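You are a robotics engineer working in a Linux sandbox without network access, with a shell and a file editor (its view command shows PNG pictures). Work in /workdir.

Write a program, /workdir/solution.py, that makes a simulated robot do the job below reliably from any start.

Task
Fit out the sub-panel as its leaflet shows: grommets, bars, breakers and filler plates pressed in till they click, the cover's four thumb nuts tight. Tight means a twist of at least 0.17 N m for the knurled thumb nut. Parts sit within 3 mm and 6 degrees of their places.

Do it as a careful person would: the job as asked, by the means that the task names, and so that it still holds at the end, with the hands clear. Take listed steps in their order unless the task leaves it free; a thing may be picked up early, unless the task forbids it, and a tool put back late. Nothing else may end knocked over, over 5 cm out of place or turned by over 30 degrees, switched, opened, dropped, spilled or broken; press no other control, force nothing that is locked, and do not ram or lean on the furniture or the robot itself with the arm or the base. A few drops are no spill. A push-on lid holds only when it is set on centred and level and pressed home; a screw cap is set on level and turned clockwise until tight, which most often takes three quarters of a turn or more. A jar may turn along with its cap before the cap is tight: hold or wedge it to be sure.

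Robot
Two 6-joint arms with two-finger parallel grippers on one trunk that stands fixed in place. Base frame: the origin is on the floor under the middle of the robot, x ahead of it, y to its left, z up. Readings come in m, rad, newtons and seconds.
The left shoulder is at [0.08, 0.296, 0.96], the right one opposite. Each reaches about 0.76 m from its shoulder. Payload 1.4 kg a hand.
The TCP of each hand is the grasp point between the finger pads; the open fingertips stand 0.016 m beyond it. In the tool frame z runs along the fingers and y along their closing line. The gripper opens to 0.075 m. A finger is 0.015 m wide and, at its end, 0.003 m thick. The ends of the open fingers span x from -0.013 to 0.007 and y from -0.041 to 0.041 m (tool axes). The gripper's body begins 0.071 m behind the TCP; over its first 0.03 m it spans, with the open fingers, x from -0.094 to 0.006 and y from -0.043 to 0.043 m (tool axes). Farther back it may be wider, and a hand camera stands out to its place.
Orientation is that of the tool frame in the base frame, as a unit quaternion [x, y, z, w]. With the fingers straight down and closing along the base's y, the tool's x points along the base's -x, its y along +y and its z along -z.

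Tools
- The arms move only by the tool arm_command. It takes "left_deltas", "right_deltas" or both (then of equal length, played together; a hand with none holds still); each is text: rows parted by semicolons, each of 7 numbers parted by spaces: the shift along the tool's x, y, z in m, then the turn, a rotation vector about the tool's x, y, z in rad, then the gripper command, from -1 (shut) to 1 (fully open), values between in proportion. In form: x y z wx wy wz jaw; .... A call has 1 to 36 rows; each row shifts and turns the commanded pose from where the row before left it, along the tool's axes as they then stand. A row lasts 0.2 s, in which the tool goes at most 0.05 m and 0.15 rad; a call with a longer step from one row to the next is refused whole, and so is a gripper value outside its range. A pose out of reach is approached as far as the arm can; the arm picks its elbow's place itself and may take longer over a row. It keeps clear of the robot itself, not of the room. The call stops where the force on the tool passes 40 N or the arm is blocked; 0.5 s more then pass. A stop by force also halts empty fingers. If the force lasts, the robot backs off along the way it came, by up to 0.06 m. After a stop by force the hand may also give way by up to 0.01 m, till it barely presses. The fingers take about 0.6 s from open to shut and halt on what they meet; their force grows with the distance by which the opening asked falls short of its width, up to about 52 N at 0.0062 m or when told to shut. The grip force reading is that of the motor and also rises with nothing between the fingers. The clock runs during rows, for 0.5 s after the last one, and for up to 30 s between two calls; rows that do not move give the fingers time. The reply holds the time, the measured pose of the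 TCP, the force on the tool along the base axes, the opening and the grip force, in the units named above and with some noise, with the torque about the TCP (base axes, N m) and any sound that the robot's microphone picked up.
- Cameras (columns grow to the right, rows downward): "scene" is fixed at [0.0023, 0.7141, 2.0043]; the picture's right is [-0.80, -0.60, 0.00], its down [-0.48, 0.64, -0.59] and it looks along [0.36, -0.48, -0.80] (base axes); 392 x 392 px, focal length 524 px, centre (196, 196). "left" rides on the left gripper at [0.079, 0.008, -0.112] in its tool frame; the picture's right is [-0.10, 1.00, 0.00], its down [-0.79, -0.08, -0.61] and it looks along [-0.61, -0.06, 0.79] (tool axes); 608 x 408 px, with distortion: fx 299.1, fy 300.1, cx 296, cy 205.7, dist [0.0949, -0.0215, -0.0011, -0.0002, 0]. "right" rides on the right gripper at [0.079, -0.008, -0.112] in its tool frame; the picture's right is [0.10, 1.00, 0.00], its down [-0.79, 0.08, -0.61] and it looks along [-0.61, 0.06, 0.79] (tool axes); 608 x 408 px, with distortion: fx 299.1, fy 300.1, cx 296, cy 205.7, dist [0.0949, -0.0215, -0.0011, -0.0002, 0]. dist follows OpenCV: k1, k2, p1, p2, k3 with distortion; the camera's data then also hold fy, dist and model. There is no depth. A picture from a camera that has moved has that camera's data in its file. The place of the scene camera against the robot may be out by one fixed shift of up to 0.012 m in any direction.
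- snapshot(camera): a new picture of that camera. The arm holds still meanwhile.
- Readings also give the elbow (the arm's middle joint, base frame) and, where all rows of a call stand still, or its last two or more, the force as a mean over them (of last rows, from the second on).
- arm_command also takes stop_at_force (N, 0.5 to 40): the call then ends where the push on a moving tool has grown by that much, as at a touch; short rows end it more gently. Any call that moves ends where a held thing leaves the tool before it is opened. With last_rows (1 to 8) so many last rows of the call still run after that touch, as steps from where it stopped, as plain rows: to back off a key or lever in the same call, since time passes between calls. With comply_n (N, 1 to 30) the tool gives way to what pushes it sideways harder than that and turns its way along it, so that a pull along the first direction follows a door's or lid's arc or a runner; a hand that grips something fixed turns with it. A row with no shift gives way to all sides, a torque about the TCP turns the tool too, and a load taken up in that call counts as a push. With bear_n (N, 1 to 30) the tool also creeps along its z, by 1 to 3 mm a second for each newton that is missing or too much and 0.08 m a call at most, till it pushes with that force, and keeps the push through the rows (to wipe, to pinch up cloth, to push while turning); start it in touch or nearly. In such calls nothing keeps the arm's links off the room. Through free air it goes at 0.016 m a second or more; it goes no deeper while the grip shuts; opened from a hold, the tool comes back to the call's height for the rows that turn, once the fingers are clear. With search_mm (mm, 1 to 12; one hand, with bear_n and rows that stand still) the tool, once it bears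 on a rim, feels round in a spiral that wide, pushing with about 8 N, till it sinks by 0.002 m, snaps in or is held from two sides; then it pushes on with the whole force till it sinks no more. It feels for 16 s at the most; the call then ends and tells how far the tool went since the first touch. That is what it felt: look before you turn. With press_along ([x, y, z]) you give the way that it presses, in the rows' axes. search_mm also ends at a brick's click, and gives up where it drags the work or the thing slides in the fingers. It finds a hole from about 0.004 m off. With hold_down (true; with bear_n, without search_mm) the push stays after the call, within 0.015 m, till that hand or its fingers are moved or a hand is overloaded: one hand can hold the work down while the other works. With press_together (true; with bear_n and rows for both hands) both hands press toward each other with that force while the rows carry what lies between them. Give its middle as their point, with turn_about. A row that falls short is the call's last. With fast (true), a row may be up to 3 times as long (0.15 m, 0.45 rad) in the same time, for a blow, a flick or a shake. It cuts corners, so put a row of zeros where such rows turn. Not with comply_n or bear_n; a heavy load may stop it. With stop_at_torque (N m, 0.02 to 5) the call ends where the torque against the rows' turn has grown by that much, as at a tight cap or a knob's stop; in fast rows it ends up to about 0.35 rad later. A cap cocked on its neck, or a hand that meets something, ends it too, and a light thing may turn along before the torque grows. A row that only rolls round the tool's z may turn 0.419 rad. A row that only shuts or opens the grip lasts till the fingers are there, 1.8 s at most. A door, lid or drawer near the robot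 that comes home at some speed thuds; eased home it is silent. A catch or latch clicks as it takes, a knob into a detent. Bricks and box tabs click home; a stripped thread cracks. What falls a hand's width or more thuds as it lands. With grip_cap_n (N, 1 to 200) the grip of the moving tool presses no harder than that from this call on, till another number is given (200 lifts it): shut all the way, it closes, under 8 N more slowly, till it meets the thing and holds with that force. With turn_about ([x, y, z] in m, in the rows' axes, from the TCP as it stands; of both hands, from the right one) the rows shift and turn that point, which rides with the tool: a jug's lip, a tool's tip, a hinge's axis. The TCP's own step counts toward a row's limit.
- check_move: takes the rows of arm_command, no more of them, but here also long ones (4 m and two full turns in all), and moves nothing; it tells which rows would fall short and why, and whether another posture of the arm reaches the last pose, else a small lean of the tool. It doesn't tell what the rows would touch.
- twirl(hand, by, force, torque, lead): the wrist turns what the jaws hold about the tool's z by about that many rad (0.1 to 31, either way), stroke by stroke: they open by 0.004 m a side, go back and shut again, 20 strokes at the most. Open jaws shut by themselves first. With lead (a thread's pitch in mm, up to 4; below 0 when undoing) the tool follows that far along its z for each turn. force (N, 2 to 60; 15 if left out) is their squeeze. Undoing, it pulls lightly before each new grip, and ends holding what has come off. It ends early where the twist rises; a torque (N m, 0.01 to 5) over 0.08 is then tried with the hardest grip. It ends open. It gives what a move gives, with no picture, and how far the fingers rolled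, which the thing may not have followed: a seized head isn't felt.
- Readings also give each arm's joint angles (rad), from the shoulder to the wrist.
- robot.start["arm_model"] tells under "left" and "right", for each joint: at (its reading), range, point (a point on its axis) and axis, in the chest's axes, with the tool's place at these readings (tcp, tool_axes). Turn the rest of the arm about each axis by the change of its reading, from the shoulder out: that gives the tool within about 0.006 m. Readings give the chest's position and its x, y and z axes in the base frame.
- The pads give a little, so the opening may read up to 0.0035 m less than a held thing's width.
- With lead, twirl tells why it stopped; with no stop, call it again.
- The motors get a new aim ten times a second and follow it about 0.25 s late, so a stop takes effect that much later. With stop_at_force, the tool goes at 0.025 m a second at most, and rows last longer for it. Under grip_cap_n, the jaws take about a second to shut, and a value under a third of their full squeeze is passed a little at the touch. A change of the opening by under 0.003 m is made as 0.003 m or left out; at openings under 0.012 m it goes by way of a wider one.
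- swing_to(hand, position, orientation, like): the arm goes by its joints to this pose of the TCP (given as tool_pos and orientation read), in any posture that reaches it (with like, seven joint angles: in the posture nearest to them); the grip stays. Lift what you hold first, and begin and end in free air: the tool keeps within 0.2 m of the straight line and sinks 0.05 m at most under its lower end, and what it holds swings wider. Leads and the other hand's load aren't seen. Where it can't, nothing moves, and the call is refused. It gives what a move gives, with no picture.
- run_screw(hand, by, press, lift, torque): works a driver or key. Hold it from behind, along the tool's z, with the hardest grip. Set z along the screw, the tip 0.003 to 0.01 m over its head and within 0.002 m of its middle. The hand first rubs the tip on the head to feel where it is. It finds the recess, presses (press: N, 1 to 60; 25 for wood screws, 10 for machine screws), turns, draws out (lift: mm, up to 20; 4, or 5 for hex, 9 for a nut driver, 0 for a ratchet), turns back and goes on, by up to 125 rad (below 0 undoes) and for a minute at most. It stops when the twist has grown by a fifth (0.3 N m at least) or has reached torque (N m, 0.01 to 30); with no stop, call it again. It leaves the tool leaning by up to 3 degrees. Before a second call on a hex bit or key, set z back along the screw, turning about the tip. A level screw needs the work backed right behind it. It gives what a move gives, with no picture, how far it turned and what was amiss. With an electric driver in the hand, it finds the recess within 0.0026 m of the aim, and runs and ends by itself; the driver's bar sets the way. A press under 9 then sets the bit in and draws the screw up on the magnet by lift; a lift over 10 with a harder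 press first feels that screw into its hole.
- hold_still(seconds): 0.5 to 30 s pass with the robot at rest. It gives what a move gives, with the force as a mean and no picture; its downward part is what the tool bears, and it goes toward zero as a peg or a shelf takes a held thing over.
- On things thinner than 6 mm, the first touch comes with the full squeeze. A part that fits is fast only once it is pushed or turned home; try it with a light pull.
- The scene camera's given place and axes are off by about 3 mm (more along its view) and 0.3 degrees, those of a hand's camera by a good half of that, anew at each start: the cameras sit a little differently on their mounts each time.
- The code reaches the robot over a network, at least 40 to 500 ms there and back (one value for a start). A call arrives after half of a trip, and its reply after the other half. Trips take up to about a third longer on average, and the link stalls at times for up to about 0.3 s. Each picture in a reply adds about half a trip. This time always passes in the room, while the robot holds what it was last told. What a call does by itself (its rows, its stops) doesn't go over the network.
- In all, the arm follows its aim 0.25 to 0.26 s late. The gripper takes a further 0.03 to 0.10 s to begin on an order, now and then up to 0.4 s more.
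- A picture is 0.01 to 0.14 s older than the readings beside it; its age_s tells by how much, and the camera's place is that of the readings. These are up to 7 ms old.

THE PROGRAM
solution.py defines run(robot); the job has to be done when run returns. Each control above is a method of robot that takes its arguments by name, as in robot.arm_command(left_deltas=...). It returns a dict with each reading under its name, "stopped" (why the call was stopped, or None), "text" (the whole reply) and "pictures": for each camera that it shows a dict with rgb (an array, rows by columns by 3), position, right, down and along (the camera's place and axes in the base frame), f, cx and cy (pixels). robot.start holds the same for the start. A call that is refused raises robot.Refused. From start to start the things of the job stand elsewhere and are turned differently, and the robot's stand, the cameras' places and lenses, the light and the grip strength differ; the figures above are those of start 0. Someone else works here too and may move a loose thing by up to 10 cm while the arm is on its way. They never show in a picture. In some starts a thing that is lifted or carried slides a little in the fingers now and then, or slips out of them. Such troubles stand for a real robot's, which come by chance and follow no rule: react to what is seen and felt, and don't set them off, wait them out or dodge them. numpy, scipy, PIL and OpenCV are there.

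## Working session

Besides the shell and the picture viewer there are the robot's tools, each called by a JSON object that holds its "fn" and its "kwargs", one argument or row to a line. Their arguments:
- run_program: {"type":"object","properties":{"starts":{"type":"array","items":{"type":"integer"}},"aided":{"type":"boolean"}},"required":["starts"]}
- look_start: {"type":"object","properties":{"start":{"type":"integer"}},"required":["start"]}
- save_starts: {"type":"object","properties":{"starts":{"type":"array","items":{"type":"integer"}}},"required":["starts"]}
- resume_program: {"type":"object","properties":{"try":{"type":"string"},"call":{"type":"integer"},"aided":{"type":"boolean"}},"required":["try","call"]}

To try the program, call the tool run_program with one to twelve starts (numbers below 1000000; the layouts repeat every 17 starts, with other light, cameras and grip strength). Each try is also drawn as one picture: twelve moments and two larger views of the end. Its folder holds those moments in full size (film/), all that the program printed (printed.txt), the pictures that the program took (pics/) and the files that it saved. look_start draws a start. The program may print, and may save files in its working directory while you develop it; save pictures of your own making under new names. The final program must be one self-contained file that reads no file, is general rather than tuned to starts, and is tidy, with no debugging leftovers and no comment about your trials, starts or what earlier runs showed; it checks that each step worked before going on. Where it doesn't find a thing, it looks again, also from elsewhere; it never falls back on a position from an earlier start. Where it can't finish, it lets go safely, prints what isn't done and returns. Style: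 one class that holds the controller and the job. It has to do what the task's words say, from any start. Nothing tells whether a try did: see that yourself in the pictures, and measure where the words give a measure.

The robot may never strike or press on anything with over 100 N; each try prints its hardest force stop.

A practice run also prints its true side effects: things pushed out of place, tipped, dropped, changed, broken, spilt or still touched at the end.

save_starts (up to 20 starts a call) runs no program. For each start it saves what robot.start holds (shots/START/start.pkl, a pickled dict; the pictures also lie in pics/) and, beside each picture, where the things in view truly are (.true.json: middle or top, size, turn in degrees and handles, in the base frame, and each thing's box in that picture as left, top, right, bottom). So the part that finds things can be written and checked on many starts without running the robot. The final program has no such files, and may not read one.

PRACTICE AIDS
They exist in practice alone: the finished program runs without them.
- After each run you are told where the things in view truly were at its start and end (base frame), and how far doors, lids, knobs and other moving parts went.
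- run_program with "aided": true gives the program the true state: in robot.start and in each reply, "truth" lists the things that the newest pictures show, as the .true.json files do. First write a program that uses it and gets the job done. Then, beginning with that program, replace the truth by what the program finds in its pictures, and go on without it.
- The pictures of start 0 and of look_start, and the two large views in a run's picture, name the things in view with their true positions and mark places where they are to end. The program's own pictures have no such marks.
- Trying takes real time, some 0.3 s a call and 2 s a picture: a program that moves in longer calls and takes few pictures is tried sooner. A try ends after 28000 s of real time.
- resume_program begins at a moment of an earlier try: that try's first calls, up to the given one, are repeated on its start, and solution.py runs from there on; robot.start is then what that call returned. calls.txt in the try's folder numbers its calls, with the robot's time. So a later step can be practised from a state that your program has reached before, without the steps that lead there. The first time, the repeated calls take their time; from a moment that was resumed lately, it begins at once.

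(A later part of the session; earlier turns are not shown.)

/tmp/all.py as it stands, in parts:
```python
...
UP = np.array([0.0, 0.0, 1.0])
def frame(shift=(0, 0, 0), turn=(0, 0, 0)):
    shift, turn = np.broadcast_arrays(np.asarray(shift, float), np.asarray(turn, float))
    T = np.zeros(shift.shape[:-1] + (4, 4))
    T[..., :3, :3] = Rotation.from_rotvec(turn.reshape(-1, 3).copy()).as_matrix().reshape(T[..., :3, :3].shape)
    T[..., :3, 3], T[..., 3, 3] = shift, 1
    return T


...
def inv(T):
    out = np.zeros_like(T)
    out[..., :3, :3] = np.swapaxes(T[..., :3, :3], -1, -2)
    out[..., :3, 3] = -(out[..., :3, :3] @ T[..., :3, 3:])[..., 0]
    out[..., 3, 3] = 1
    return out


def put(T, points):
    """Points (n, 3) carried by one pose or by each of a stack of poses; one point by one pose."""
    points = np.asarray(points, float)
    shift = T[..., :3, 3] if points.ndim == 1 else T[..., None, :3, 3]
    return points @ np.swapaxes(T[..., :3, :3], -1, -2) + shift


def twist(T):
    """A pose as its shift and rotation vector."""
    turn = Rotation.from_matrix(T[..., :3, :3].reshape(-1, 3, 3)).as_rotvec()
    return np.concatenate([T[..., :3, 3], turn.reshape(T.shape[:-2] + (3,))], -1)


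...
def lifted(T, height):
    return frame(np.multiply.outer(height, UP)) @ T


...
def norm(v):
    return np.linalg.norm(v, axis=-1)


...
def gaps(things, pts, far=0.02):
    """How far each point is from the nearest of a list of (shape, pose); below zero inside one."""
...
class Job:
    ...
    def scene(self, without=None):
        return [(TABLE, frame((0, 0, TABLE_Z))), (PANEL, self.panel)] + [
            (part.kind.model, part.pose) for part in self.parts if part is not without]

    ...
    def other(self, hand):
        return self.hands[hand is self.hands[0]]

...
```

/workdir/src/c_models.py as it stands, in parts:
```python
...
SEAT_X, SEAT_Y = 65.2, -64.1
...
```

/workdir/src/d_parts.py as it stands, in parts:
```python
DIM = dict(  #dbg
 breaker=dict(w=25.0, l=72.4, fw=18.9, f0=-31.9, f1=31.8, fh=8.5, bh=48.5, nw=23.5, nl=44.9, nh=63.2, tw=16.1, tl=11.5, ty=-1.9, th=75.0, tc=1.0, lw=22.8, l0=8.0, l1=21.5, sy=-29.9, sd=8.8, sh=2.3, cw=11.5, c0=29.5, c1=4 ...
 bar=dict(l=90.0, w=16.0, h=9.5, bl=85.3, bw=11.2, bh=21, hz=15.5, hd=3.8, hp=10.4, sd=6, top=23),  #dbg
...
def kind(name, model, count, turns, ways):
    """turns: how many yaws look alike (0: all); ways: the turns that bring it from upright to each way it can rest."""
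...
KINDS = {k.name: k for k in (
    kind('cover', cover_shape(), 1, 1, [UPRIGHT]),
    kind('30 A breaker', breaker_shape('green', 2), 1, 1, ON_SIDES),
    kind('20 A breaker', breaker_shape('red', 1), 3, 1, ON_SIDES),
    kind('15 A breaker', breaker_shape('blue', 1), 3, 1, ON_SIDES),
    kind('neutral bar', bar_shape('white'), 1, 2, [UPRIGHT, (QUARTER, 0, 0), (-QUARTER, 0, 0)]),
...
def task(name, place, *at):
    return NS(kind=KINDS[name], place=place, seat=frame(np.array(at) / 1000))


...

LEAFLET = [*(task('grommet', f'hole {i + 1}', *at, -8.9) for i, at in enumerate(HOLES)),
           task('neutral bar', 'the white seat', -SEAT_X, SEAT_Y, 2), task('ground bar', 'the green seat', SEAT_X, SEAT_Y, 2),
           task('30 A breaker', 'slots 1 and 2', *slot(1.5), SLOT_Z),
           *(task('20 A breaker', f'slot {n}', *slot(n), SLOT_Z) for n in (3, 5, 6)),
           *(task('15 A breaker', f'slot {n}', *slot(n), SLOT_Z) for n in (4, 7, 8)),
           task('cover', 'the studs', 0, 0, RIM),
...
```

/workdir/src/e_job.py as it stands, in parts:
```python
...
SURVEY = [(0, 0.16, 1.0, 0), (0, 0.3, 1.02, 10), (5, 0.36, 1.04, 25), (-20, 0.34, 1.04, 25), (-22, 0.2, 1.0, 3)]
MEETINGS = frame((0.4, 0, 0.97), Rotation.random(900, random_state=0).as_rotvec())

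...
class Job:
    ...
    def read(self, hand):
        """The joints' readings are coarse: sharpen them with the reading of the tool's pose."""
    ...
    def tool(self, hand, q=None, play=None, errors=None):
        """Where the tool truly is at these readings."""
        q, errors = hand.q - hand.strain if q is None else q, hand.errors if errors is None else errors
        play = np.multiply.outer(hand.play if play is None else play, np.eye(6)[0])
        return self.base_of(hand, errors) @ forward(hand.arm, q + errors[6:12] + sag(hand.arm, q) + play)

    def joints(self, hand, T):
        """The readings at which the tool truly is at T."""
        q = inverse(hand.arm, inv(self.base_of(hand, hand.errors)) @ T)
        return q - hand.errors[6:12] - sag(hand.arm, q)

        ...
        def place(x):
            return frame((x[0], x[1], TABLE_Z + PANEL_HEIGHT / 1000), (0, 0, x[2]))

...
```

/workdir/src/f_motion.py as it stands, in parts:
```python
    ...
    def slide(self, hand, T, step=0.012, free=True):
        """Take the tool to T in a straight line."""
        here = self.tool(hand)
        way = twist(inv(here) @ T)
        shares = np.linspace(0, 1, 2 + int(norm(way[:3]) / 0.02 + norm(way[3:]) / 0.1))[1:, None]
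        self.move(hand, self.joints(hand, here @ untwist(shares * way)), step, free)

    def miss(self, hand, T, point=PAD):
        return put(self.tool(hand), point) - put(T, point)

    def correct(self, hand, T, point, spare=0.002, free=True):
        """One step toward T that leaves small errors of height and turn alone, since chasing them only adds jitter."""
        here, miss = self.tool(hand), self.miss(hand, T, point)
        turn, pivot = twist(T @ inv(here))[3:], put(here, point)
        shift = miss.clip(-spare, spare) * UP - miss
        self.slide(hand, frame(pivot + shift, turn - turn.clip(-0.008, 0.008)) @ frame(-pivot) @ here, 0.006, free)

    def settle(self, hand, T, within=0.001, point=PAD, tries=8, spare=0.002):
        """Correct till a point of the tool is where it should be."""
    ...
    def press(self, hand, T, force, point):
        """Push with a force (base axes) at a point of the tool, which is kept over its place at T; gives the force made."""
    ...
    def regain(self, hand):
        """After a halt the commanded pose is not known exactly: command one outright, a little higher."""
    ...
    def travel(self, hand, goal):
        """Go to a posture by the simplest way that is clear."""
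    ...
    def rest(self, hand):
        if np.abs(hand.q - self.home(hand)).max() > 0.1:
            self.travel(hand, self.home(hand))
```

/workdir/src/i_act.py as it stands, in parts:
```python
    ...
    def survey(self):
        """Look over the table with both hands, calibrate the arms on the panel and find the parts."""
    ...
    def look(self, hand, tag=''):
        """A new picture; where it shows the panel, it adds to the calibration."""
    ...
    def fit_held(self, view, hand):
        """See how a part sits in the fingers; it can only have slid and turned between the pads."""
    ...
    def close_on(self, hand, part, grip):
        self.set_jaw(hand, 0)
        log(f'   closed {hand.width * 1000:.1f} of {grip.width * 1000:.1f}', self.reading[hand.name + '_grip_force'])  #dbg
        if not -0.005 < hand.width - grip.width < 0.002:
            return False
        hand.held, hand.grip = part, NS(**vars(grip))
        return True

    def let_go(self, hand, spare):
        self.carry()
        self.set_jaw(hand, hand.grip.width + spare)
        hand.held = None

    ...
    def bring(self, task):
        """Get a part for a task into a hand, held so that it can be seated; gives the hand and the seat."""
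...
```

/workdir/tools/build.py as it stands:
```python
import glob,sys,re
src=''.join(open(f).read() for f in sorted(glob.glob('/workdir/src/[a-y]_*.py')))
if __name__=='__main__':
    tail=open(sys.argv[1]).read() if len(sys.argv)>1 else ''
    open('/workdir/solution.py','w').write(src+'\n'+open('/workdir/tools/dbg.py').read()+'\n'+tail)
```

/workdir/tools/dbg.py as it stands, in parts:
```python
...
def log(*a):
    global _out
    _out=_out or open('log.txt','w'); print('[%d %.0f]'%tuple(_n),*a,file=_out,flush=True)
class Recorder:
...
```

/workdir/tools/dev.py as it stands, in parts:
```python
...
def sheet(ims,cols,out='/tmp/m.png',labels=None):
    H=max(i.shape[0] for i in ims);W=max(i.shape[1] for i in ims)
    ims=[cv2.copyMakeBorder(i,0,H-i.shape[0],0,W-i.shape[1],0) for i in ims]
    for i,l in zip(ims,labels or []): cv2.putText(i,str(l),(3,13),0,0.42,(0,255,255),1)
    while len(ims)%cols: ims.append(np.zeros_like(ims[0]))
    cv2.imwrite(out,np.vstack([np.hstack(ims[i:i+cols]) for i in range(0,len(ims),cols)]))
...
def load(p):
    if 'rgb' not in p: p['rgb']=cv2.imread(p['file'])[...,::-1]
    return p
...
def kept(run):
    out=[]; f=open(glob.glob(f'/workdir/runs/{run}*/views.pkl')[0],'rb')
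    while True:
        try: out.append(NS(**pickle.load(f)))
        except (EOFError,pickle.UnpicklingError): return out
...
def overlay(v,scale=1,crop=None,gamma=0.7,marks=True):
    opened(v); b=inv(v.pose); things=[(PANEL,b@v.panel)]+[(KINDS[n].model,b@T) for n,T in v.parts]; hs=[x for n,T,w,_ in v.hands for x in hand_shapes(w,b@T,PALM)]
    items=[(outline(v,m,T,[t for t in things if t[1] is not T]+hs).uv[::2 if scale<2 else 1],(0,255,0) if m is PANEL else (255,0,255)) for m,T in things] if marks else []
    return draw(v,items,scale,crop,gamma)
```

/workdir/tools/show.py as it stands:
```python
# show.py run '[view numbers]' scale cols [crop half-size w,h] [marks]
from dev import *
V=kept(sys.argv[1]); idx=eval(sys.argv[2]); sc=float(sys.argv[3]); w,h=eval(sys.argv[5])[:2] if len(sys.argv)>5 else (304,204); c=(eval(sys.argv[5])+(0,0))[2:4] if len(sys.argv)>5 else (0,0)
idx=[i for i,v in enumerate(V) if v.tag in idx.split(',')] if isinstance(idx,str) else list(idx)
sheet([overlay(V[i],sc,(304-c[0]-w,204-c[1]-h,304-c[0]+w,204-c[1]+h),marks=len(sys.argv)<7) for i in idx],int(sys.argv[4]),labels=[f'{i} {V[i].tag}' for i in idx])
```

```bash
cd /workdir/tools; export OMP_NUM_THREADS=1 OPENBLAS_NUM_THREADS=1; ./lg 020 'settle\|travel\|panel\|press\|down' | tail -60; cat tune.py t11.py t12.py t10.py t4.py; python3 show.py 020 'range(24,30)' 1.5 3 '(200,150)'
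```

```text
 seat right depth 0 value 0.98
 view 22 hover
 held 0.61 77 [-0.8 0.1 0.9 0.4 -38.1 2.9]
 view 23 near
 held 0.74 88 [0.3 -0. -0.7 -0.4 22.9 -0.5]
 reply: {'heard': 'snap'}
 relaxed [0.2 0.2 2.4] [0.1 -0.2 0.] F [-0.3 0.2 0.2]
 held 0.77 52 [0.1 -0. 0.9 -0.2 23.1 -0.2]
 pull [0.6 -0.5 2.1] [0.2 -1.5 -0.] F [0.8 -0.5 0.7]
 view 25 left
 pick 20 A breaker left depth 1 value 0.48 then hand over [0.446 0.381 0.752]
 view 26 pick
 sharpen 0.42 [0. 3.6 -0.9 -8.9 0. -0.]
 closed 48.3 of 48.5 50.9
 view 27 held
 held 0.48 79 [1.9 -0.1 -6.8 2.4 36.4 0.5]
 hand over left depth 1 value 0.53
 view 28 offer
 offered 0.51 186 [-1.9 0.7 1.3 -1.7 4.8 -14.9]
 closed 18.4 of 16.1 51.3
 hand over left depth 1 value 0.53
 view 29 offer
 offered 0.51 177 [-2. -0.5 0.9 -1.8 0. -12.4]
 closed 18.2 of 16.1 51.1
 hand over left depth 1 value 0.53
 view 30 offer
 offered 0.56 188 [-2.3 -0.3 1.1 -3.3 7.5 -17.3]
 closed 18.4 of 16.1 51.1
 hand over left depth 1 value 0.53
 view 31 offer
 offered 0.52 191 [-2.2 -0.1 1. -2.3 8.3 -13.9]
 closed 18.4 of 16.1 51.1
 hand over left depth 1 value 0.53
 view 32 offer
 offered 0.52 189 [-2.7 0.1 1.2 -2.3 10.3 -17.8]
 closed 18.4 of 16.1 51.0
 hand over left depth 1 value 0.54
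 view 33 offer
 offered 0.52 215 [-3.2 1. 1.1 4.6 9.2 -22.3]
 closed 18.2 of 16.1 51.1
 hand over left depth 1 value 0.54
 view 34 offer
 offered 0.53 217 [-2.7 -0.3 0.7 2. 9.7 -24.]
 closed 18.4 of 16.1 51.1
 hand over left depth 1 value 0.54
 view 35 offer
 offered 0.48 200 [-3.1 -0.3 0.3 2.4 6.2 -20.6]
 closed 18.4 of 16.1 51.3
 hand over left depth 1 value 0.54
 view 36 offer
 offered 0.51 217 [-2.6 -0.2 1. 1.8 11. -24.2]
 closed 18.2 of 16.1 51.0
 hand over left depth 1 value 0.54
 view 37 offer
 offered 0.46 200 [-3.1 1. 0.5 4.4 7.6 -18.]
 closed 18.4 of 16.1 50.7
 hand over left depth 1 value 0.54
 view 38 offer
 offered 0.49 215 [-3.3 1.6 0.9 5.9 7.5 -18.8]
 closed 18.4 of 16.1 50.6
from t5 import *
from scipy.spatial import cKDTree
def dims_jac(fn,P,keys):
    sh=fn(P); key=lambda s: np.c_[s.marks[:,:3]*1000,(s.marks[:,6:9]+s.marks[:,9:])*300,s.owner*1000.]
    dP=[]
    for k in keys:
        s2=fn({**P,k:P[k]+0.05}); j=cKDTree(key(s2)).query(key(sh))[1]; d=s2.marks[j,:3]-sh.marks[:,:3]; t=sh.marks[:,3:6]; d-=t*(d*t).sum(1)[:,None]; d[np.linalg.norm(d,axis=1)>2e-4]=0; dP.append(d/0.05)
    return sh,np.array(dP)
FN={'cover':('cover',cover_shape),'30 A breaker':('breaker',lambda g:breaker_shape('green',2,g)),'20 A breaker':('breaker',lambda g:breaker_shape('red',1,g)),'15 A breaker':('breaker',lambda g:breaker_shape('blue',1,g)),
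 'neutral bar':('bar',lambda g:bar_shape('white',g)),'ground bar':('bar',lambda g:bar_shape('green',g)),'filler plate':('filler',filler_shape),'grommet':('grommet',grommet_shape),'thumb nut':('nut',nut_shape)}
def tune(name,its,fixed,reaches=(4,3,3,2,2,1.5,1.5),sig=1.5):
    """its: NS(v,T,kind,others,prior,T0)"""
    P=dict(DIM[name]); P0=dict(P); keys=[k for k in P if k not in fixed]
    for reach in reaches:
        M={k:dims_jac(FN[k][1],P,keys) for k in {i.kind for i in its}}
        H=np.eye(len(keys))/sig**2*len(its)/20; b=H@np.array([P0[k]-P[k] for k in keys]); keep=[]; sc=[]
        for it in its:
            sh,dP=M[it.kind]; f=fit(it.v,sh,it.T,it.others,it.prior,(reach,),it.T0)
            if not f: continue
            it.T=f.T; it.score=f.score; sc.append(f.score)
            if f.score<0.3: continue
            m=outline(it.v,sh,it.T,it.others); off,sure=matches(it.v,m,m.uv,reach); Jp=jacobian(it.v,it.T,m); Jd=np.einsum('ni,kni->nk',Jp[:,:3],dP[:,m.idx])
            w=sure/(1+(off/(reach/2))**2)**2/4; A=Jp.T@(Jp*w[:,None])+it.prior; B=Jp.T@(Jd*w[:,None]); a=Jp.T@(w*off)-it.prior@twist(inv(it.T0)@it.T)
            H+=Jd.T@(Jd*w[:,None])-B.T@np.linalg.solve(A,B); b+=Jd.T@(w*off)-B.T@np.linalg.solve(A,a)
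        d=np.linalg.solve(H,b)
        for k,x in zip(keys,d): P[k]+=x
    sd=np.sqrt(np.diag(np.linalg.inv(H)))
    print(name,len(its),'score',np.percentile(sc,[10,50,90]).round(2)); print('  ',name+'=dict('+', '.join(f'{k}={v:.1f}' for k,v in P.items())+')'); print('   sd',*[f'{k}:{x:.2f}' for k,x in zip(keys,sd) if x>0.15])
    return P
if __name__=='__main__':
    items=pickle.load(open('/tmp/it0.pkl','rb'))+pickle.load(open('/tmp/it1.pkl','rb')); C={}
    FIX=dict(breaker='w th extra tc'.split(),bar='l w c'.split(),grommet='d h s0 c'.split(),nut='d h'.split(),filler='w l h'.split(),cover='w d h'.split())
    for name in sys.argv[1].split(','):
        its=[i for i in items if FN[i.kind][0]==name and i.s not in (7,14) and i.score>0.3 and norm(i.T[:3,3])<0.5]
        its=sorted(its,key=lambda i:-i.count*i.score)[:90]
        for it in its:
            if it.s not in C:
                J,V=calibrated(it.s)
                C[it.s]=J,V
            J,V=C[it.s]; it.v=v=V[it.i]; it.others=[(PANEL,inv(v.pose)@J.panel),(TABLE,inv(v.pose)@frame((0,0,TABLE_Z-0.012)))]
            W=v.pose@it.T; k=KINDS[it.kind]; L=W@inv(k.rests[it.rest]); it.T0=inv(v.pose)@flat_poses(twist(L)[[0,1,5]],TABLE_Z-0.003)@k.rests[it.rest]
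            up=(v.pose@it.T0)[2,:3]; it.prior=stiffness(0.01,0.1); it.prior[3:,3:]+=(np.eye(3)-np.outer(up,up))/0.006**2; it.prior[:3,:3]+=np.outer(up,up)/0.004**2
        tune(name,its,FIX[name])
        z=[(it.v.pose@it.T@inv(KINDS[it.kind].rests[it.rest]))[2,3]-TABLE_Z for it in its if it.score>0.5]; print('   z',np.percentile(np.array(z)*1000,[10,50,90]).round(1))
from t5 import *
ims=[];lab=[]
for s,c in eval(sys.argv[1]):
    J,V=calibrated(s); t=min(truths(V),key=lambda t:norm(np.array(t['centre'][:2])-c)); k=tkind(t)
    for v in V: v.suits=rate_paints(v); explain(v,J.scene())
    seeds=grid(c[0]+np.arange(-.02,.021,.007),c[1]+np.arange(-.02,.021,.007)); O=J.offers(V,k,seeds); O=[o for r in k.rests for o in sorted([o for o in O if o.rest is r],key=lambda o:-o.merit)[:2]]
    for o in O:
        m0=o.merit; J.refine(V,o); P0=o.pose.copy(); sc=J.sharpen(V,o); g,a=np.sum([gains(v,k.dots,o.pose[None]) for v in V],0)[:,0]
        print(s,k.name,'rest',[r is o.rest for r in k.rests].index(True),'%.0f %.0f'%(m0,o.merit),'score %.2f'%sc,'rate %.2f'%(g/a),put(o.pose,k.middle).round(3))
    o=max(O,key=lambda o:o.merit); mid=put(o.pose,k.middle); n=0
    for v in sorted(V,key=lambda v:norm(v.pose[:3,3]-mid)):
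        f=J.fit_lying(v,o)
        if f and n<3 and f.count>len(k.model.marks)/14:
            uv=pixels(v,put(f.T,k.middle)); m=outline(v,k.model,f.T); n+=1
            ims.append(draw(v,[(f.marks.uv[f.good>0.5],(0,255,0)),(f.marks.uv[f.good<=0.5],(255,0,0))],3,(uv[0]-50,uv[1]-50,uv[0]+50,uv[1]+50))); lab.append('%d %.2f'%(s,f.score))
sheet(ims,6,labels=lab)
from t5 import *
ims=[];COL=np.array(list(PAINTS.values()),np.uint8)
for s,i in eval(sys.argv[1]):
    J,V=calibrated(s); v=V[i]; v.suits=rate_paints(v); explain(v,J.scene()); print(v.wood)
    ims.append(draw(v,[],0.75)); im=COL[v.suits.argmax(-1)]; im[v.depth==0]=0
    ims.append(np.ascontiguousarray(cv2.resize(im,None,fx=1.5,fy=1.5,interpolation=0)[::-1,::-1,::-1]))
sheet(ims,4)
from t5 import *
def compare(J,TR):
    A=np.array([put(p.pose,p.kind.middle) for p in J.parts]); B=np.array([t['centre'] for t in TR]); M=np.eye(2); o=np.zeros(2)
    for it in range(3):
        d=norm((A[:,None,:2]@M+o)-B[None,:,:2]); j=d.argmin(0); ok=d.min(0)<0.025/(1+it*0.6); a,b=A[j[ok],:2],B[ok,:2]
        u,_,vt=np.linalg.svd((a-a.mean(0)).T@(b-b.mean(0))); M=u@vt; o=b.mean(0)-a.mean(0)@M
    out=[];err=[]
    for t,jj,dd in zip(TR,j,d.min(0)):
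        p=J.parts[jj]; tilt=np.degrees(np.arccos(p.pose[2,2].clip(-1,1))); k=tkind(t)
        dy=(np.degrees(twist(p.pose)[5])-t['yaw']+180/max(1,k.turns))%(360/max(1,k.turns))-180/max(1,k.turns) if t['tilt']<5 and k.turns else 0
        if dd>0.006 or p.kind is not k or abs(tilt-t['tilt'])>10 or abs(dy)>5: out.append(f"BAD {k.name} {t['centre']} tilt {t['tilt']} -> "+(f"{p.kind.name} d={dd*1000:.0f} tilt {tilt:.0f} dyaw {dy:.0f} sc {p.score:.2f}" if dd<0.02 else 'none'))
        else: err.append(dd*1000)
    return out,err
if __name__=='__main__':
  for s in eval(sys.argv[1]):
    J,V=calibrated(s); t=time.time()
    for v in V: v.suits=rate_paints(v)
    J.find_parts(V); out,err=compare(J,truths(V))
    print(s,'%.0fs'%(time.time()-t),len(J.parts),'err %.1f %.1f'%(np.mean(err),np.max(err)),[k.name for k in KINDS.values() if J.missing(k)],*['%s %.2f/%.0f'%(f[0].name[-5:],min([p.score for p in J.parts if p.kind in f],default=0),min([p.merit for p in J.parts if p.kind in f],default=0)) for f in FAMILIES])
    for o in out[:4]: print('    ',o)
    pickle.dump([(p.kind.name,p.pose) for p in J.parts],open(f'/workdir/data/parts_s{s}.pkl','wb'))
from t1 import *
def calibrated(s):
    J,V=survey(s); J.panel,E=pickle.load(open(f'/workdir/data/cal_s{s}.pkl','rb'))
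    for h,e in zip(J.hands,E): h.errors=e
    for v in V: J.locate(v)
    return J,V
def truths(V):
    out={}
    for v in V:
        for t in v.truth: out[t['name'],tuple(t['centre'])]=t
    return list(out.values())
def top(v,T,w,h,z,k=2.5):
    g=grid(np.arange(h*k)/-k+h/2,np.arange(w*k)/k-w/2)[:,::-1]/1000
    uv=pixels(v,put(inv(v.pose)@T,np.c_[g,np.full(len(g),z/1000)]))
    return sample(v.rgb,uv).reshape(int(h*k),int(w*k),3)[...,::-1].copy()
if __name__=='__main__':
    ims=[]
    for s in(1,10,6,11):
        J,V=calibrated(s); c=[t for t in truths(V) if 'cover' in t['name']][0]; T=frame([*c['centre'][:2],0.74],[0,0,np.radians(c['yaw'])])
        for v in sorted(V,key=lambda v:norm(pixels(v,put(inv(v.pose),T[:3,3]))-(300,90)))[:1]:
            im=top(v,T,360,240,2,2)
            for x in range(-150,151,50): cv2.line(im,(360+2*x,0),(360+2*x,8),(0,0,255))
            for y in range(-100,101,20): cv2.line(im,(0,240-2*y),(720,240-2*y),(0,0,255)) if y==0 else cv2.line(im,(355,240-2*y),(365,240-2*y),(0,0,255))
            ims.append(im)
    sheet(ims,2)
```

View /tmp/m.png

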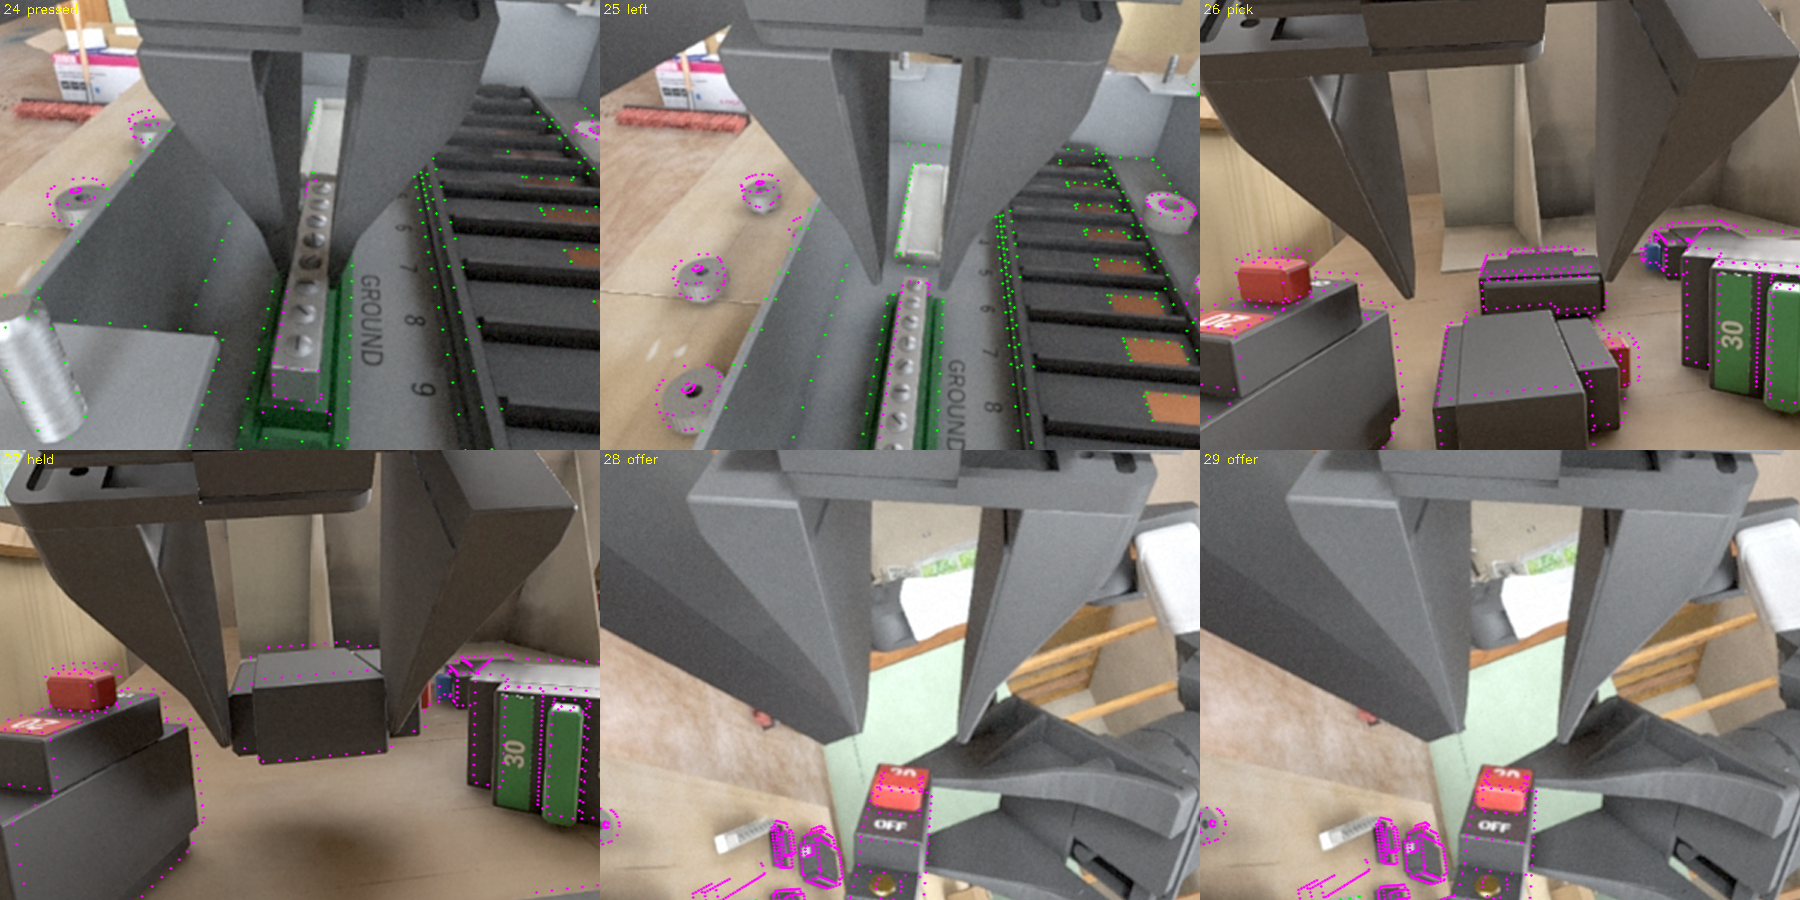

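```bash
cd /workdir/tools; export OMP_NUM_THREADS=1 OPENBLAS_NUM_THREADS=1; cat > /tmp/z.py <<'E'
import sys; sys.path.insert(0,'/workdir/tools')
from dev import *
V=kept('020')
ims=[overlay(V[26],5,(410,170,560,290),marks=False),overlay(V[26],5,(170,80,320,200),marks=False),overlay(V[27],5,(50,100,200,220),marks=False),overlay(V[33],5,(230,20,380,140),marks=False)]
sheet(ims,2)
E
python3 /tmp/z.py; grep -h -A8 '"20 A\|20 A' ../shots/8/pics/*scene.true.json | head -30
```

```text
(no output)
```

View /tmp/m.png

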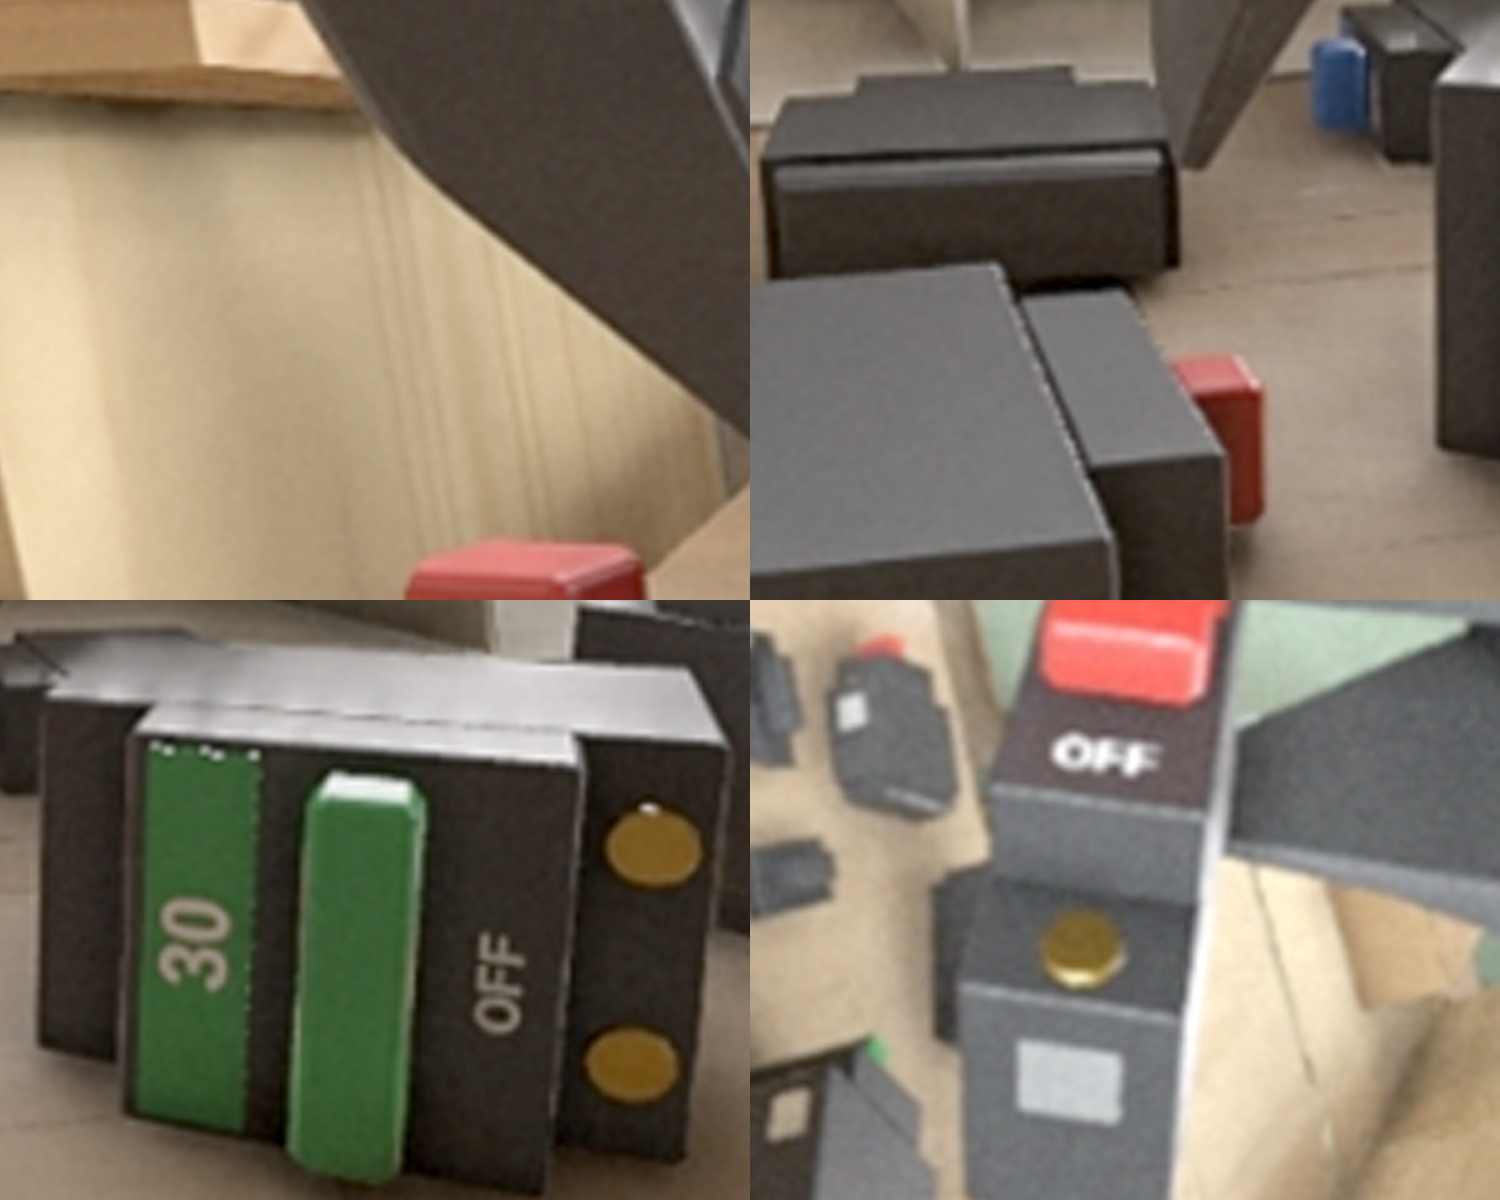

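```bash
cd /workdir/tools; ./lg 020 'travel\|panel\|view' | sed -n '1,200p' | grep -i "down\|press\|relax\|pull\|seat " | head -40; ls ../shots/8/pics; python3 - <<'E'
import json
d=json.load(open('/workdir/shots/8/pics/000_scene.true.json'))
d=d if isinstance(d,list) else d.get('things',d)
seen=set()
for t in d:
    if t['name'] not in seen: seen.add(t['name']); print({k:v for k,v in t.items() if k!='box'})
E
```

```text
 pick grommet left depth 0 value 0.83 then seat [0.27 0.127 0.751]
 seat left depth 0 value 0.83
 down (0, 0) [-1.6 -0.6 10.] [-1.6 -0.6 9.9] [-1.6 -0.6 9.8]
 press 5 [0. -1.6 3.9] [-0.1 0.7 0.] F [3.1 -1.5 3.6]
 press 9 [0.7 -0.9 4.3] [-0.2 0.4 -0.1] F [0.6 -0.3 9.2]
 press 13 [0.8 -1.6 4.] [-0.4 0.3 -0.3] F [-1.5 1.2 11.7]
 press 17 [1.4 -1.3 3.5] [-0.4 0.4 -0.4] F [-0.8 -0.1 17.6] snap
 relaxed [-1.1 -1.7 2.3] [0.2 0.4 0.] F [-2. 0.2 -1.]
 pull [-1. -2.7 1.6] [0.2 0.2 0.1] F [0.4 0.4 -3.8]
 pick grommet right depth 0 value 0.85 then seat [0.354 -0.227 0.751]
 seat right depth 0 value 0.92
 down (0, 0) [0.1 -0.1 9.6] [0.2 -0.4 8.4] [-0.3 -0.2 8.5] [-0.4 -1.5 4.]
 press 5 [-1.5 -1.3 3.7] [0.6 0.4 -0.1] F [-2.1 -1.5 4.2]
 press 9 [-2.3 -0.6 4.3] [0.9 0.3 -0.1] F [0.4 1. 9.1]
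 press 13 [-2.6 -0.8 3.9] [0.8 0.5 -0.1] F [0.9 -0.2 11.9] snap
 relaxed [-0. -1.1 1.8] [0.2 0.2 -0.3] F [-4.1 -2.5 -1.4]
 pull [0.2 -1.9 1.] [-0. -0.5 -0.2] F [-2.5 -0.5 -5.2]
 pick neutral bar left depth 0 value 0.98 then seat [0.335 0.219 0.752]
 pick neutral bar left depth 0 value 0.98 then seat [0.335 0.219 0.752]
 pick neutral bar left depth 0 value 0.98 then seat [0.335 0.219 0.752]
 pick neutral bar left depth 0 value 0.98 then seat [0.335 0.219 0.752]
 pick neutral bar left depth 0 value 0.98 then seat [0.335 0.219 0.752]
 pick neutral bar left depth 0 value 0.98 then seat [0.335 0.219 0.752]
 seat right depth 0 value 0.98
 down (0, 0) [-0.1 2.6 12.9] [0.9 2.1 10.1] [1.1 1.8 7.3] [1. 1.3 5.4] [-0. 0.3 3.2] [-0.1 0.3 3.2] [-0.1 0.3 3.2] [-0. 0.1 3.1]
 press 5 [-0.2 0.4 3.9] [-0.3 -0.6 -0.] F [-1.3 -1.3 3.4]
 press 9 [-0.1 1.1 4.2] [-0.3 -0.5 0.] F [0.2 -0.4 7.4]
 press 13 [0. 1.3 4.3] [-0.3 -0.4 0.] F [-0.7 0. 12.2]
 press 17 [-0.1 1.4 3.8] [-0.1 -0.4 -0.1] F [-1. -0.8 16.] snap
 relaxed [0.2 0.2 2.4] [0.1 -0.2 0.] F [-0.3 0.2 0.2]
 pull [0.6 -0.5 2.1] [0.2 -1.5 -0.] F [0.8 -0.5 0.7]
000_left.json
000_left.png
000_left.true.json
000_right.json
000_right.png
000_right.true.json
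000_scene.json
000_scene.png
000_scene.true.json
{'name': 'panel cover', 'centre': [0.425, -0.414, 0.751], 'size': [0.33, 0.21, 0.022], 'yaw': 172.0, 'tilt': 0, 'foot_top_z': [0.74, 0.762]}
{'name': 'cable grommet', 'centre': [0.394, 0.187, 0.75], 'size': [0.027, 0.027, 0.021], 'yaw': -28.0, 'tilt': 0, 'foot_top_z': [0.74, 0.761]}
{'name': 'neutral bar', 'centre': [0.339, 0.216, 0.751], 'size': [0.09, 0.016, 0.023], 'yaw': -76.0, 'tilt': 0, 'foot_top_z': [0.74, 0.763]}
{'name': 'ground bar', 'centre': [0.598, 0.468, 0.748], 'size': [0.09, 0.016, 0.023], 'yaw': 138.0, 'tilt': 90, 'foot_top_z': [0.74, 0.756]}
{'name': 'twenty amp breaker', 'centre': [0.453, 0.377, 0.752], 'size': [0.025, 0.074, 0.075], 'yaw': 87.0, 'tilt': 90, 'foot_top_z': [0.74, 0.765]}
{'name': 'fifteen amp breaker', 'centre': [0.601, 0.233, 0.752], 'size': [0.025, 0.074, 0.075], 'yaw': -102.0, 'tilt': 90, 'foot_top_z': [0.74, 0.765]}
{'name': 'thirty amp breaker', 'centre': [0.454, 0.274, 0.766], 'size': [0.051, 0.074, 0.075], 'yaw': -38.0, 'tilt': 90, 'foot_top_z': [0.74, 0.791]}
{'name': 'knurled thumb nut', 'centre': [0.293, 0.062, 0.747], 'size': [0.024, 0.024, 0.015], 'yaw': -58.0, 'tilt': 0, 'foot_top_z': [0.74, 0.755]}
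```

```bash
cd /workdir; export OMP_NUM_THREADS=1 OPENBLAS_NUM_THREADS=1
python3 - <<'E'
import re
def sub(f,a,b):
    s=open(f).read(); assert a in s,(f,a); open(f,'w').write(s.replace(a,b))
sub('src/d_parts.py','tw=16.1, tl=11.5','tw=18.0, tl=11.5')
sub('src/d_parts.py',"*at, -8.9)","*at, -5)")
sub('src/d_parts.py',"-SEAT_X, SEAT_Y, 2), task('ground bar', 'the green seat', SEAT_X, SEAT_Y, 2)","-SEAT_X, SEAT_Y, 5), task('ground bar', 'the green seat', SEAT_X, SEAT_Y, 5)")
sub('src/i_act.py','-0.005 < hand.width - grip.width < 0.002','-0.004 < hand.width - grip.width < 0.003')
E
cat > src/j_seat.py <<'E'


    # ------------------------------------------------------------ seating a part

    def lower(self, hand, T, point, step=0.003):
        """Let a point of the tool down over its place at T till it sinks no more; gives its height above that place."""
        heights, trace = [], []
        while len(heights) < 3 or heights[-3] - heights[-1] > 0.0015 and heights[-1] > -0.008:
            heights.append(self.miss(hand, T, point)[Z])
            self.correct(hand, lifted(T, heights[-1] - step), point, 0, False)
            trace.append((self.panel[:3, :3].T @ self.miss(hand, T, point) * 1000).round(1))  #dbg
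        log('   down', *trace)  #dbg
        return heights[-1]

    def clicked(self):
        return 'snap' in self.reading.get('heard', '')

    def hover(self, hand, seat):
        """Bring the held part over its seat, just clear of all that is there, and check both by eye."""
        part = hand.held
        heights = np.arange(0.1, 0.012, -0.002)
        room = gaps(self.scene(part)[1:], put(lifted(seat, heights), part.kind.skin)).min(1)
        height = heights[np.cumprod(room > 0.006).sum() - 1]
        self.rest(self.other(hand))
        self.travel(hand, self.joints(hand, lifted(seat @ hand.grip.tool, height + 0.02)))
        for extra in (0.02, 0):
            self.fit_held(self.look(hand, 'hover'), hand) if extra else None
            T, point = lifted(seat @ hand.grip.tool, height), inv(hand.grip.tool)[:3, 3]
            self.slide(hand, T) if extra else self.fit_held(self.look(hand, 'near'), hand)
            self.settle(hand, lifted(seat @ hand.grip.tool, height), 0.001, point)
        return height

    def push_home(self, hand, task, seat):
        """Feel the held part into its seat and press ever harder till it clicks."""
        part, local = hand.held, inv(self.panel) @ seat
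        self.hover(hand, seat)
        T, point = self.panel @ local @ hand.grip.tool, inv(hand.grip.tool)[:3, 3]
        def st(t): log('  ', t, (self.panel[:3, :3].T @ self.miss(hand, T, point) * 1000).round(1), np.degrees(twist(inv(seat) @ self.tool(hand) @ inv(hand.grip.tool))[3:]).round(1), 'F', hand.force)  #dbg
        home = False
        for offset in NUDGES:
            aim = frame(self.panel[:3, :2] @ offset) @ T
            self.settle(hand, lifted(aim, self.miss(hand, T, point)[Z] + 0.004 * offset.any()), 0.0008, point)
            self.lower(hand, aim, point)
            for force in (4, 8, 12, 16, 20, 24, 28, 32):
                made = self.press(hand, aim, -force * UP, point)
                st(f'press {-made[Z]:.0f}')  #dbg
                home = self.clicked()
                if home or norm(made) < force - 0.1 or force > 5 and self.miss(hand, T, point)[Z] > 0.006:
                    break
            self.press(hand, aim, 0 * UP, point)
            st('relaxed')  #dbg
            if home:
                break
            self.fit_held(self.look(hand, 'stuck'), hand)  #dbg
        self.look(hand, 'pressed')  #dbg
        self.let_go(hand, 0.006)
        self.slide(hand, lifted(self.tool(hand), 0.05))
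        part.pose, part.task = self.panel @ local, task
        self.look(hand, 'left')
        return home
E
cat >> src/e_job.py <<'E'
E
python3 - <<'E'
def sub(f,a,b):
    s=open(f).read(); assert a in s,(f,a); open(f,'w').write(s.replace(a,b))
sub('/workdir/src/e_job.py',"MEETINGS =","NUDGES = 0.0013 * np.array([(0, 0), (1, 0), (-1, 0), (0, 1), (0, -1), (2, 1), (-2, -1), (-2, 1), (2, -1)])\nMEETINGS =")
E
cat >> tools/dbg.py <<'E'
import io as _io, base64 as _b64, zlib as _zlib
def _statics():
    out={}
    for n,k in KINDS.items():
        out['k'+n]=k
        for i,r in enumerate(k.rests): out['r%d'%i+n]=r
    for i,t in enumerate(LEAFLET): out['t%d'%i]=t
    return out
def checkpoint(J,tag=''):
    ids={id(v):k for k,v in _statics().items()}
    class P(_pickle.Pickler):
        def persistent_id(s,o): return ids.get(id(o))
    b=_io.BytesIO(); P(b).dump({k:v for k,v in vars(J).items() if k not in('robot','reading','views')})
    open(f'state_{_n[0]}.txt','w').write(_b64.b64encode(_zlib.compress(b.getvalue())).decode()); log('CHECKPOINT',_n[0],tag)
def restore(robot,blob,n=0):
    S=_statics()
    class U(_pickle.Unpickler):
        def persistent_load(s,k): return S[k]
    J=Job.__new__(Job); vars(J).update(U(_io.BytesIO(_zlib.decompress(_b64.b64decode(blob)))).load()); J.robot=robot; J.reading=robot.start if robot else None; J.views=[]; _n[0]=n
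    return J
E
cat > tools/x3.py <<'E'
def trial(robot,tasks,J=None):
    if J is None: J=Job(Recorder(robot)); J.survey()
    n=0
    for tk in [LEAFLET[i] for i in tasks]:
        checkpoint(J,tk.place)
        try:
            r=J.bring(tk)
            if r: checkpoint(J,'brought'); log('RESULT',tk.kind.name,tk.place,J.push_home(r[0],tk,r[1]))
            else: log('RESULT none',tk.place)
        except Setback as e:
            log('SETBACK',e); n+=1
            for h in J.hands:
                if h.astray: J.regain(h)
            if n>1 or any(h.held for h in J.hands): return
    for h in J.hands: J.rest(h)
E
(cat tools/x3.py; echo "def run(robot): trial(robot,(5,6,7,8,9))") > /tmp/x.py; python3 tools/build.py /tmp/x.py; python3 -c "import solution"
```

```text
(no output)
```

{"fn": "run_program", "kwargs": {
  "starts": [8,10,6]
}}

```text
start 8: the program ran to its end; ended at 730 s after 371 calls; force stops 0; side effects: none; picture: runs/021_start8/film.png
truly, at the start (base frame, m): panel cover middle [0.425, -0.414, 0.751], turned 172.0 degrees; cable grommet middle [0.394, 0.187, 0.75], turned -28.0 degrees; cable grommet middle [0.273, 0.123, 0.75], turned -82.0 degrees; cable grommet middle [0.353, -0.231, 0.75], turned 169.0 degrees; neutral bar middle [0.339, 0.216, 0.751], turned -76.0 degrees; ground bar middle [0.598, 0.468, 0.748], turned 138.0 degrees; twenty amp breaker middle [0.453, 0.377, 0.752], turned 87.0 degrees; fifteen amp breaker middle [0.601, 0.233, 0.752], turned -102.0 degrees; fifteen amp breaker middle [0.575, 0.352, 0.752], turned 169.0 degrees; twenty amp breaker middle [0.416, 0.456, 0.777], turned 63.0 degrees; fifteen amp breaker middle [0.477, 0.178, 0.777], turned -84.0 degrees; twenty amp breaker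 middle [0.313, 0.433, 0.752], turned -12.0 degrees; thirty amp breaker middle [0.454, 0.274, 0.766], turned -38.0 degrees; knurled thumb nut middle [0.293, 0.062, 0.747], turned -58.0 degrees; knurled thumb nut middle [0.321, -0.096, 0.747], turned -54.0 degrees; knurled thumb nut middle [0.292, -0.025, 0.747], turned 90.0 degrees
truly, at the end (base frame, m): panel cover middle [0.425, -0.414, 0.751], turned 172.0 degrees; cable grommet middle [0.394, 0.187, 0.75], turned -28.0 degrees; cable grommet middle [0.273, 0.123, 0.75], turned -82.0 degrees; cable grommet middle [0.353, -0.231, 0.75], turned 169.0 degrees; neutral bar middle [0.339, 0.216, 0.751], turned -76.0 degrees; ground bar middle [0.598, 0.468, 0.748], turned 138.0 degrees; twenty amp breaker middle [0.488, -0.017, 0.81], turned -90.0 degrees; fifteen amp breaker middle [0.601, 0.233, 0.752], turned -102.0 degrees; fifteen amp breaker middle [0.575, 0.352, 0.752], turned 169.0 degrees; twenty amp breaker middle [0.488, 0.036, 0.81], turned -89.0 degrees; fifteen amp breaker middle [0.488, 0.009, 0.81], turned -90.0 degrees; twenty amp breaker middle [0.354, 0.465, 0.752], turned 15.0 degrees; thirty amp breaker middle [0.488, 0.075, 0.81], turned -90.0 degrees; knurled thumb nut middle [0.293, 0.062, 0.747], turned -58.0 degrees; knurled thumb nut middle [0.321, -0.096, 0.747], turned -54.0 degrees; knurled thumb nut middle [0.292, -0.025, 0.747], turned 90.0 degrees

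start 10: the program ran to its end; ended at 504 s after 355 calls; force stops 0; side effects: sp breaker5 is still touched; picture: runs/021_start10/film.png
truly, at the start (base frame, m): panel cover middle [0.44, -0.435, 0.751], turned -10.0 degrees; cable grommet middle [0.327, -0.214, 0.75], turned 85.0 degrees; cable grommet middle [0.33, 0.137, 0.75], turned 3.0 degrees; cable grommet middle [0.394, -0.228, 0.75], turned 175.0 degrees; neutral bar middle [0.315, 0.467, 0.748], turned -55.0 degrees; ground bar middle [0.355, 0.354, 0.751], turned -90.0 degrees; twenty amp breaker middle [0.287, 0.356, 0.752], turned 90.0 degrees; fifteen amp breaker middle [0.435, 0.485, 0.752], turned -67.0 degrees; fifteen amp breaker middle [0.387, 0.189, 0.777], turned -170.0 degrees; twenty amp breaker middle [0.602, 0.392, 0.752], turned -152.0 degrees; fifteen amp breaker middle [0.478, 0.192, 0.752], turned 163.0 degrees; twenty amp breaker middle [0.394, 0.271, 0.752], turned 104.0 degrees; thirty amp breaker middle [0.41, 0.383, 0.766], turned 171.0 degrees; knurled thumb nut middle [0.29, 0.251, 0.747], turned -70.0 degrees; knurled thumb nut middle [0.293, -0.01, 0.747], turned 86.0 degrees; knurled thumb nut middle [0.319, 0.072, 0.747], turned 165.0 degrees
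truly, at the end (base frame, m): panel cover middle [0.44, -0.435, 0.751], turned -10.0 degrees; cable grommet middle [0.327, -0.214, 0.75], turned 85.0 degrees; cable grommet middle [0.33, 0.137, 0.75], turned 3.0 degrees; cable grommet middle [0.394, -0.228, 0.75], turned 175.0 degrees; neutral bar middle [0.315, 0.467, 0.748], turned -55.0 degrees; ground bar middle [0.351, 0.354, 0.752], turned -90.0 degrees; twenty amp breaker middle [0.287, 0.356, 0.752], turned 90.0 degrees; fifteen amp breaker middle [0.435, 0.485, 0.752], turned -67.0 degrees; fifteen amp breaker middle [0.387, 0.189, 0.777], turned -170.0 degrees; twenty amp breaker middle [0.602, 0.392, 0.752], turned -152.0 degrees; fifteen amp breaker middle [0.478, 0.192, 0.752], turned 163.0 degrees; twenty amp breaker middle [0.487, 0.035, 0.812], turned -90.0 degrees; thirty amp breaker middle [0.488, 0.075, 0.81], turned -90.0 degrees; knurled thumb nut middle [0.29, 0.251, 0.747], turned -70.0 degrees; knurled thumb nut middle [0.273, 0.057, 0.747], turned -5.0 degrees; filler plate middle [0.61, 0.195, 0.749], turned 31.0 degrees

start 6: the program ran to its end; ended at 601 s after 462 calls; force stops 0; side effects: none; picture: runs/021_start6/film.png
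truly, at the start (base frame, m): panel cover middle [0.368, -0.357, 0.751], turned 13.0 degrees; cable grommet middle [0.32, 0.493, 0.75], turned 137.0 degrees; cable grommet middle [0.289, -0.171, 0.75], turned 81.0 degrees; cable grommet middle [0.204, 0.077, 0.75], turned -67.0 degrees; neutral bar middle [0.323, 0.344, 0.748], turned 103.0 degrees; ground bar middle [0.421, 0.469, 0.748], turned 134.0 degrees; twenty amp breaker middle [0.506, 0.194, 0.777], turned -121.0 degrees; fifteen amp breaker middle [0.482, 0.257, 0.777], turned -95.0 degrees; fifteen amp breaker middle [0.527, 0.34, 0.752], turned -112.0 degrees; twenty amp breaker middle [0.529, 0.443, 0.752], turned -160.0 degrees; fifteen amp breaker middle [0.242, 0.015, 0.752], turned 56.0 degrees; twenty amp breaker middle [0.285, 0.192, 0.752], turned 32.0 degrees; thirty amp breaker middle [0.408, 0.349, 0.766], turned 82.0 degrees; knurled thumb nut middle [0.287, -0.036, 0.747], turned 99.0 degrees; knurled thumb nut middle [0.202, -0.048, 0.747], turned -14.0 degrees; knurled thumb nut middle [0.256, 0.101, 0.747], turned 64.0 degrees
truly, at the end (base frame, m): panel cover middle [0.368, -0.357, 0.751], turned 13.0 degrees; cable grommet middle [0.32, 0.493, 0.75], turned 137.0 degrees; cable grommet middle [0.289, -0.171, 0.75], turned 81.0 degrees; cable grommet middle [0.204, 0.077, 0.75], turned -67.0 degrees; neutral bar middle [0.323, 0.344, 0.748], turned 103.0 degrees; ground bar middle [0.421, 0.469, 0.748], turned 134.0 degrees; twenty amp breaker middle [0.438, 0.036, 0.81], turned -90.0 degrees; fifteen amp breaker middle [0.438, 0.009, 0.81], turned -90.0 degrees; fifteen amp breaker middle [0.527, 0.34, 0.752], turned -112.0 degrees; twenty amp breaker middle [0.438, -0.017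, 0.81], turned -90.0 degrees; fifteen amp breaker middle [0.242, 0.015, 0.752], turned 56.0 degrees; twenty amp breaker middle [0.429, -0.043, 0.813], turned -88.0 degrees; thirty amp breaker middle [0.438, 0.075, 0.81], turned -90.0 degrees; knurled thumb nut middle [0.287, -0.036, 0.747], turned 99.0 degrees; knurled thumb nut middle [0.209, -0.148, 0.747], turned 167.0 degrees; knurled thumb nut middle [0.202, -0.048, 0.747], turned -14.0 degrees
```

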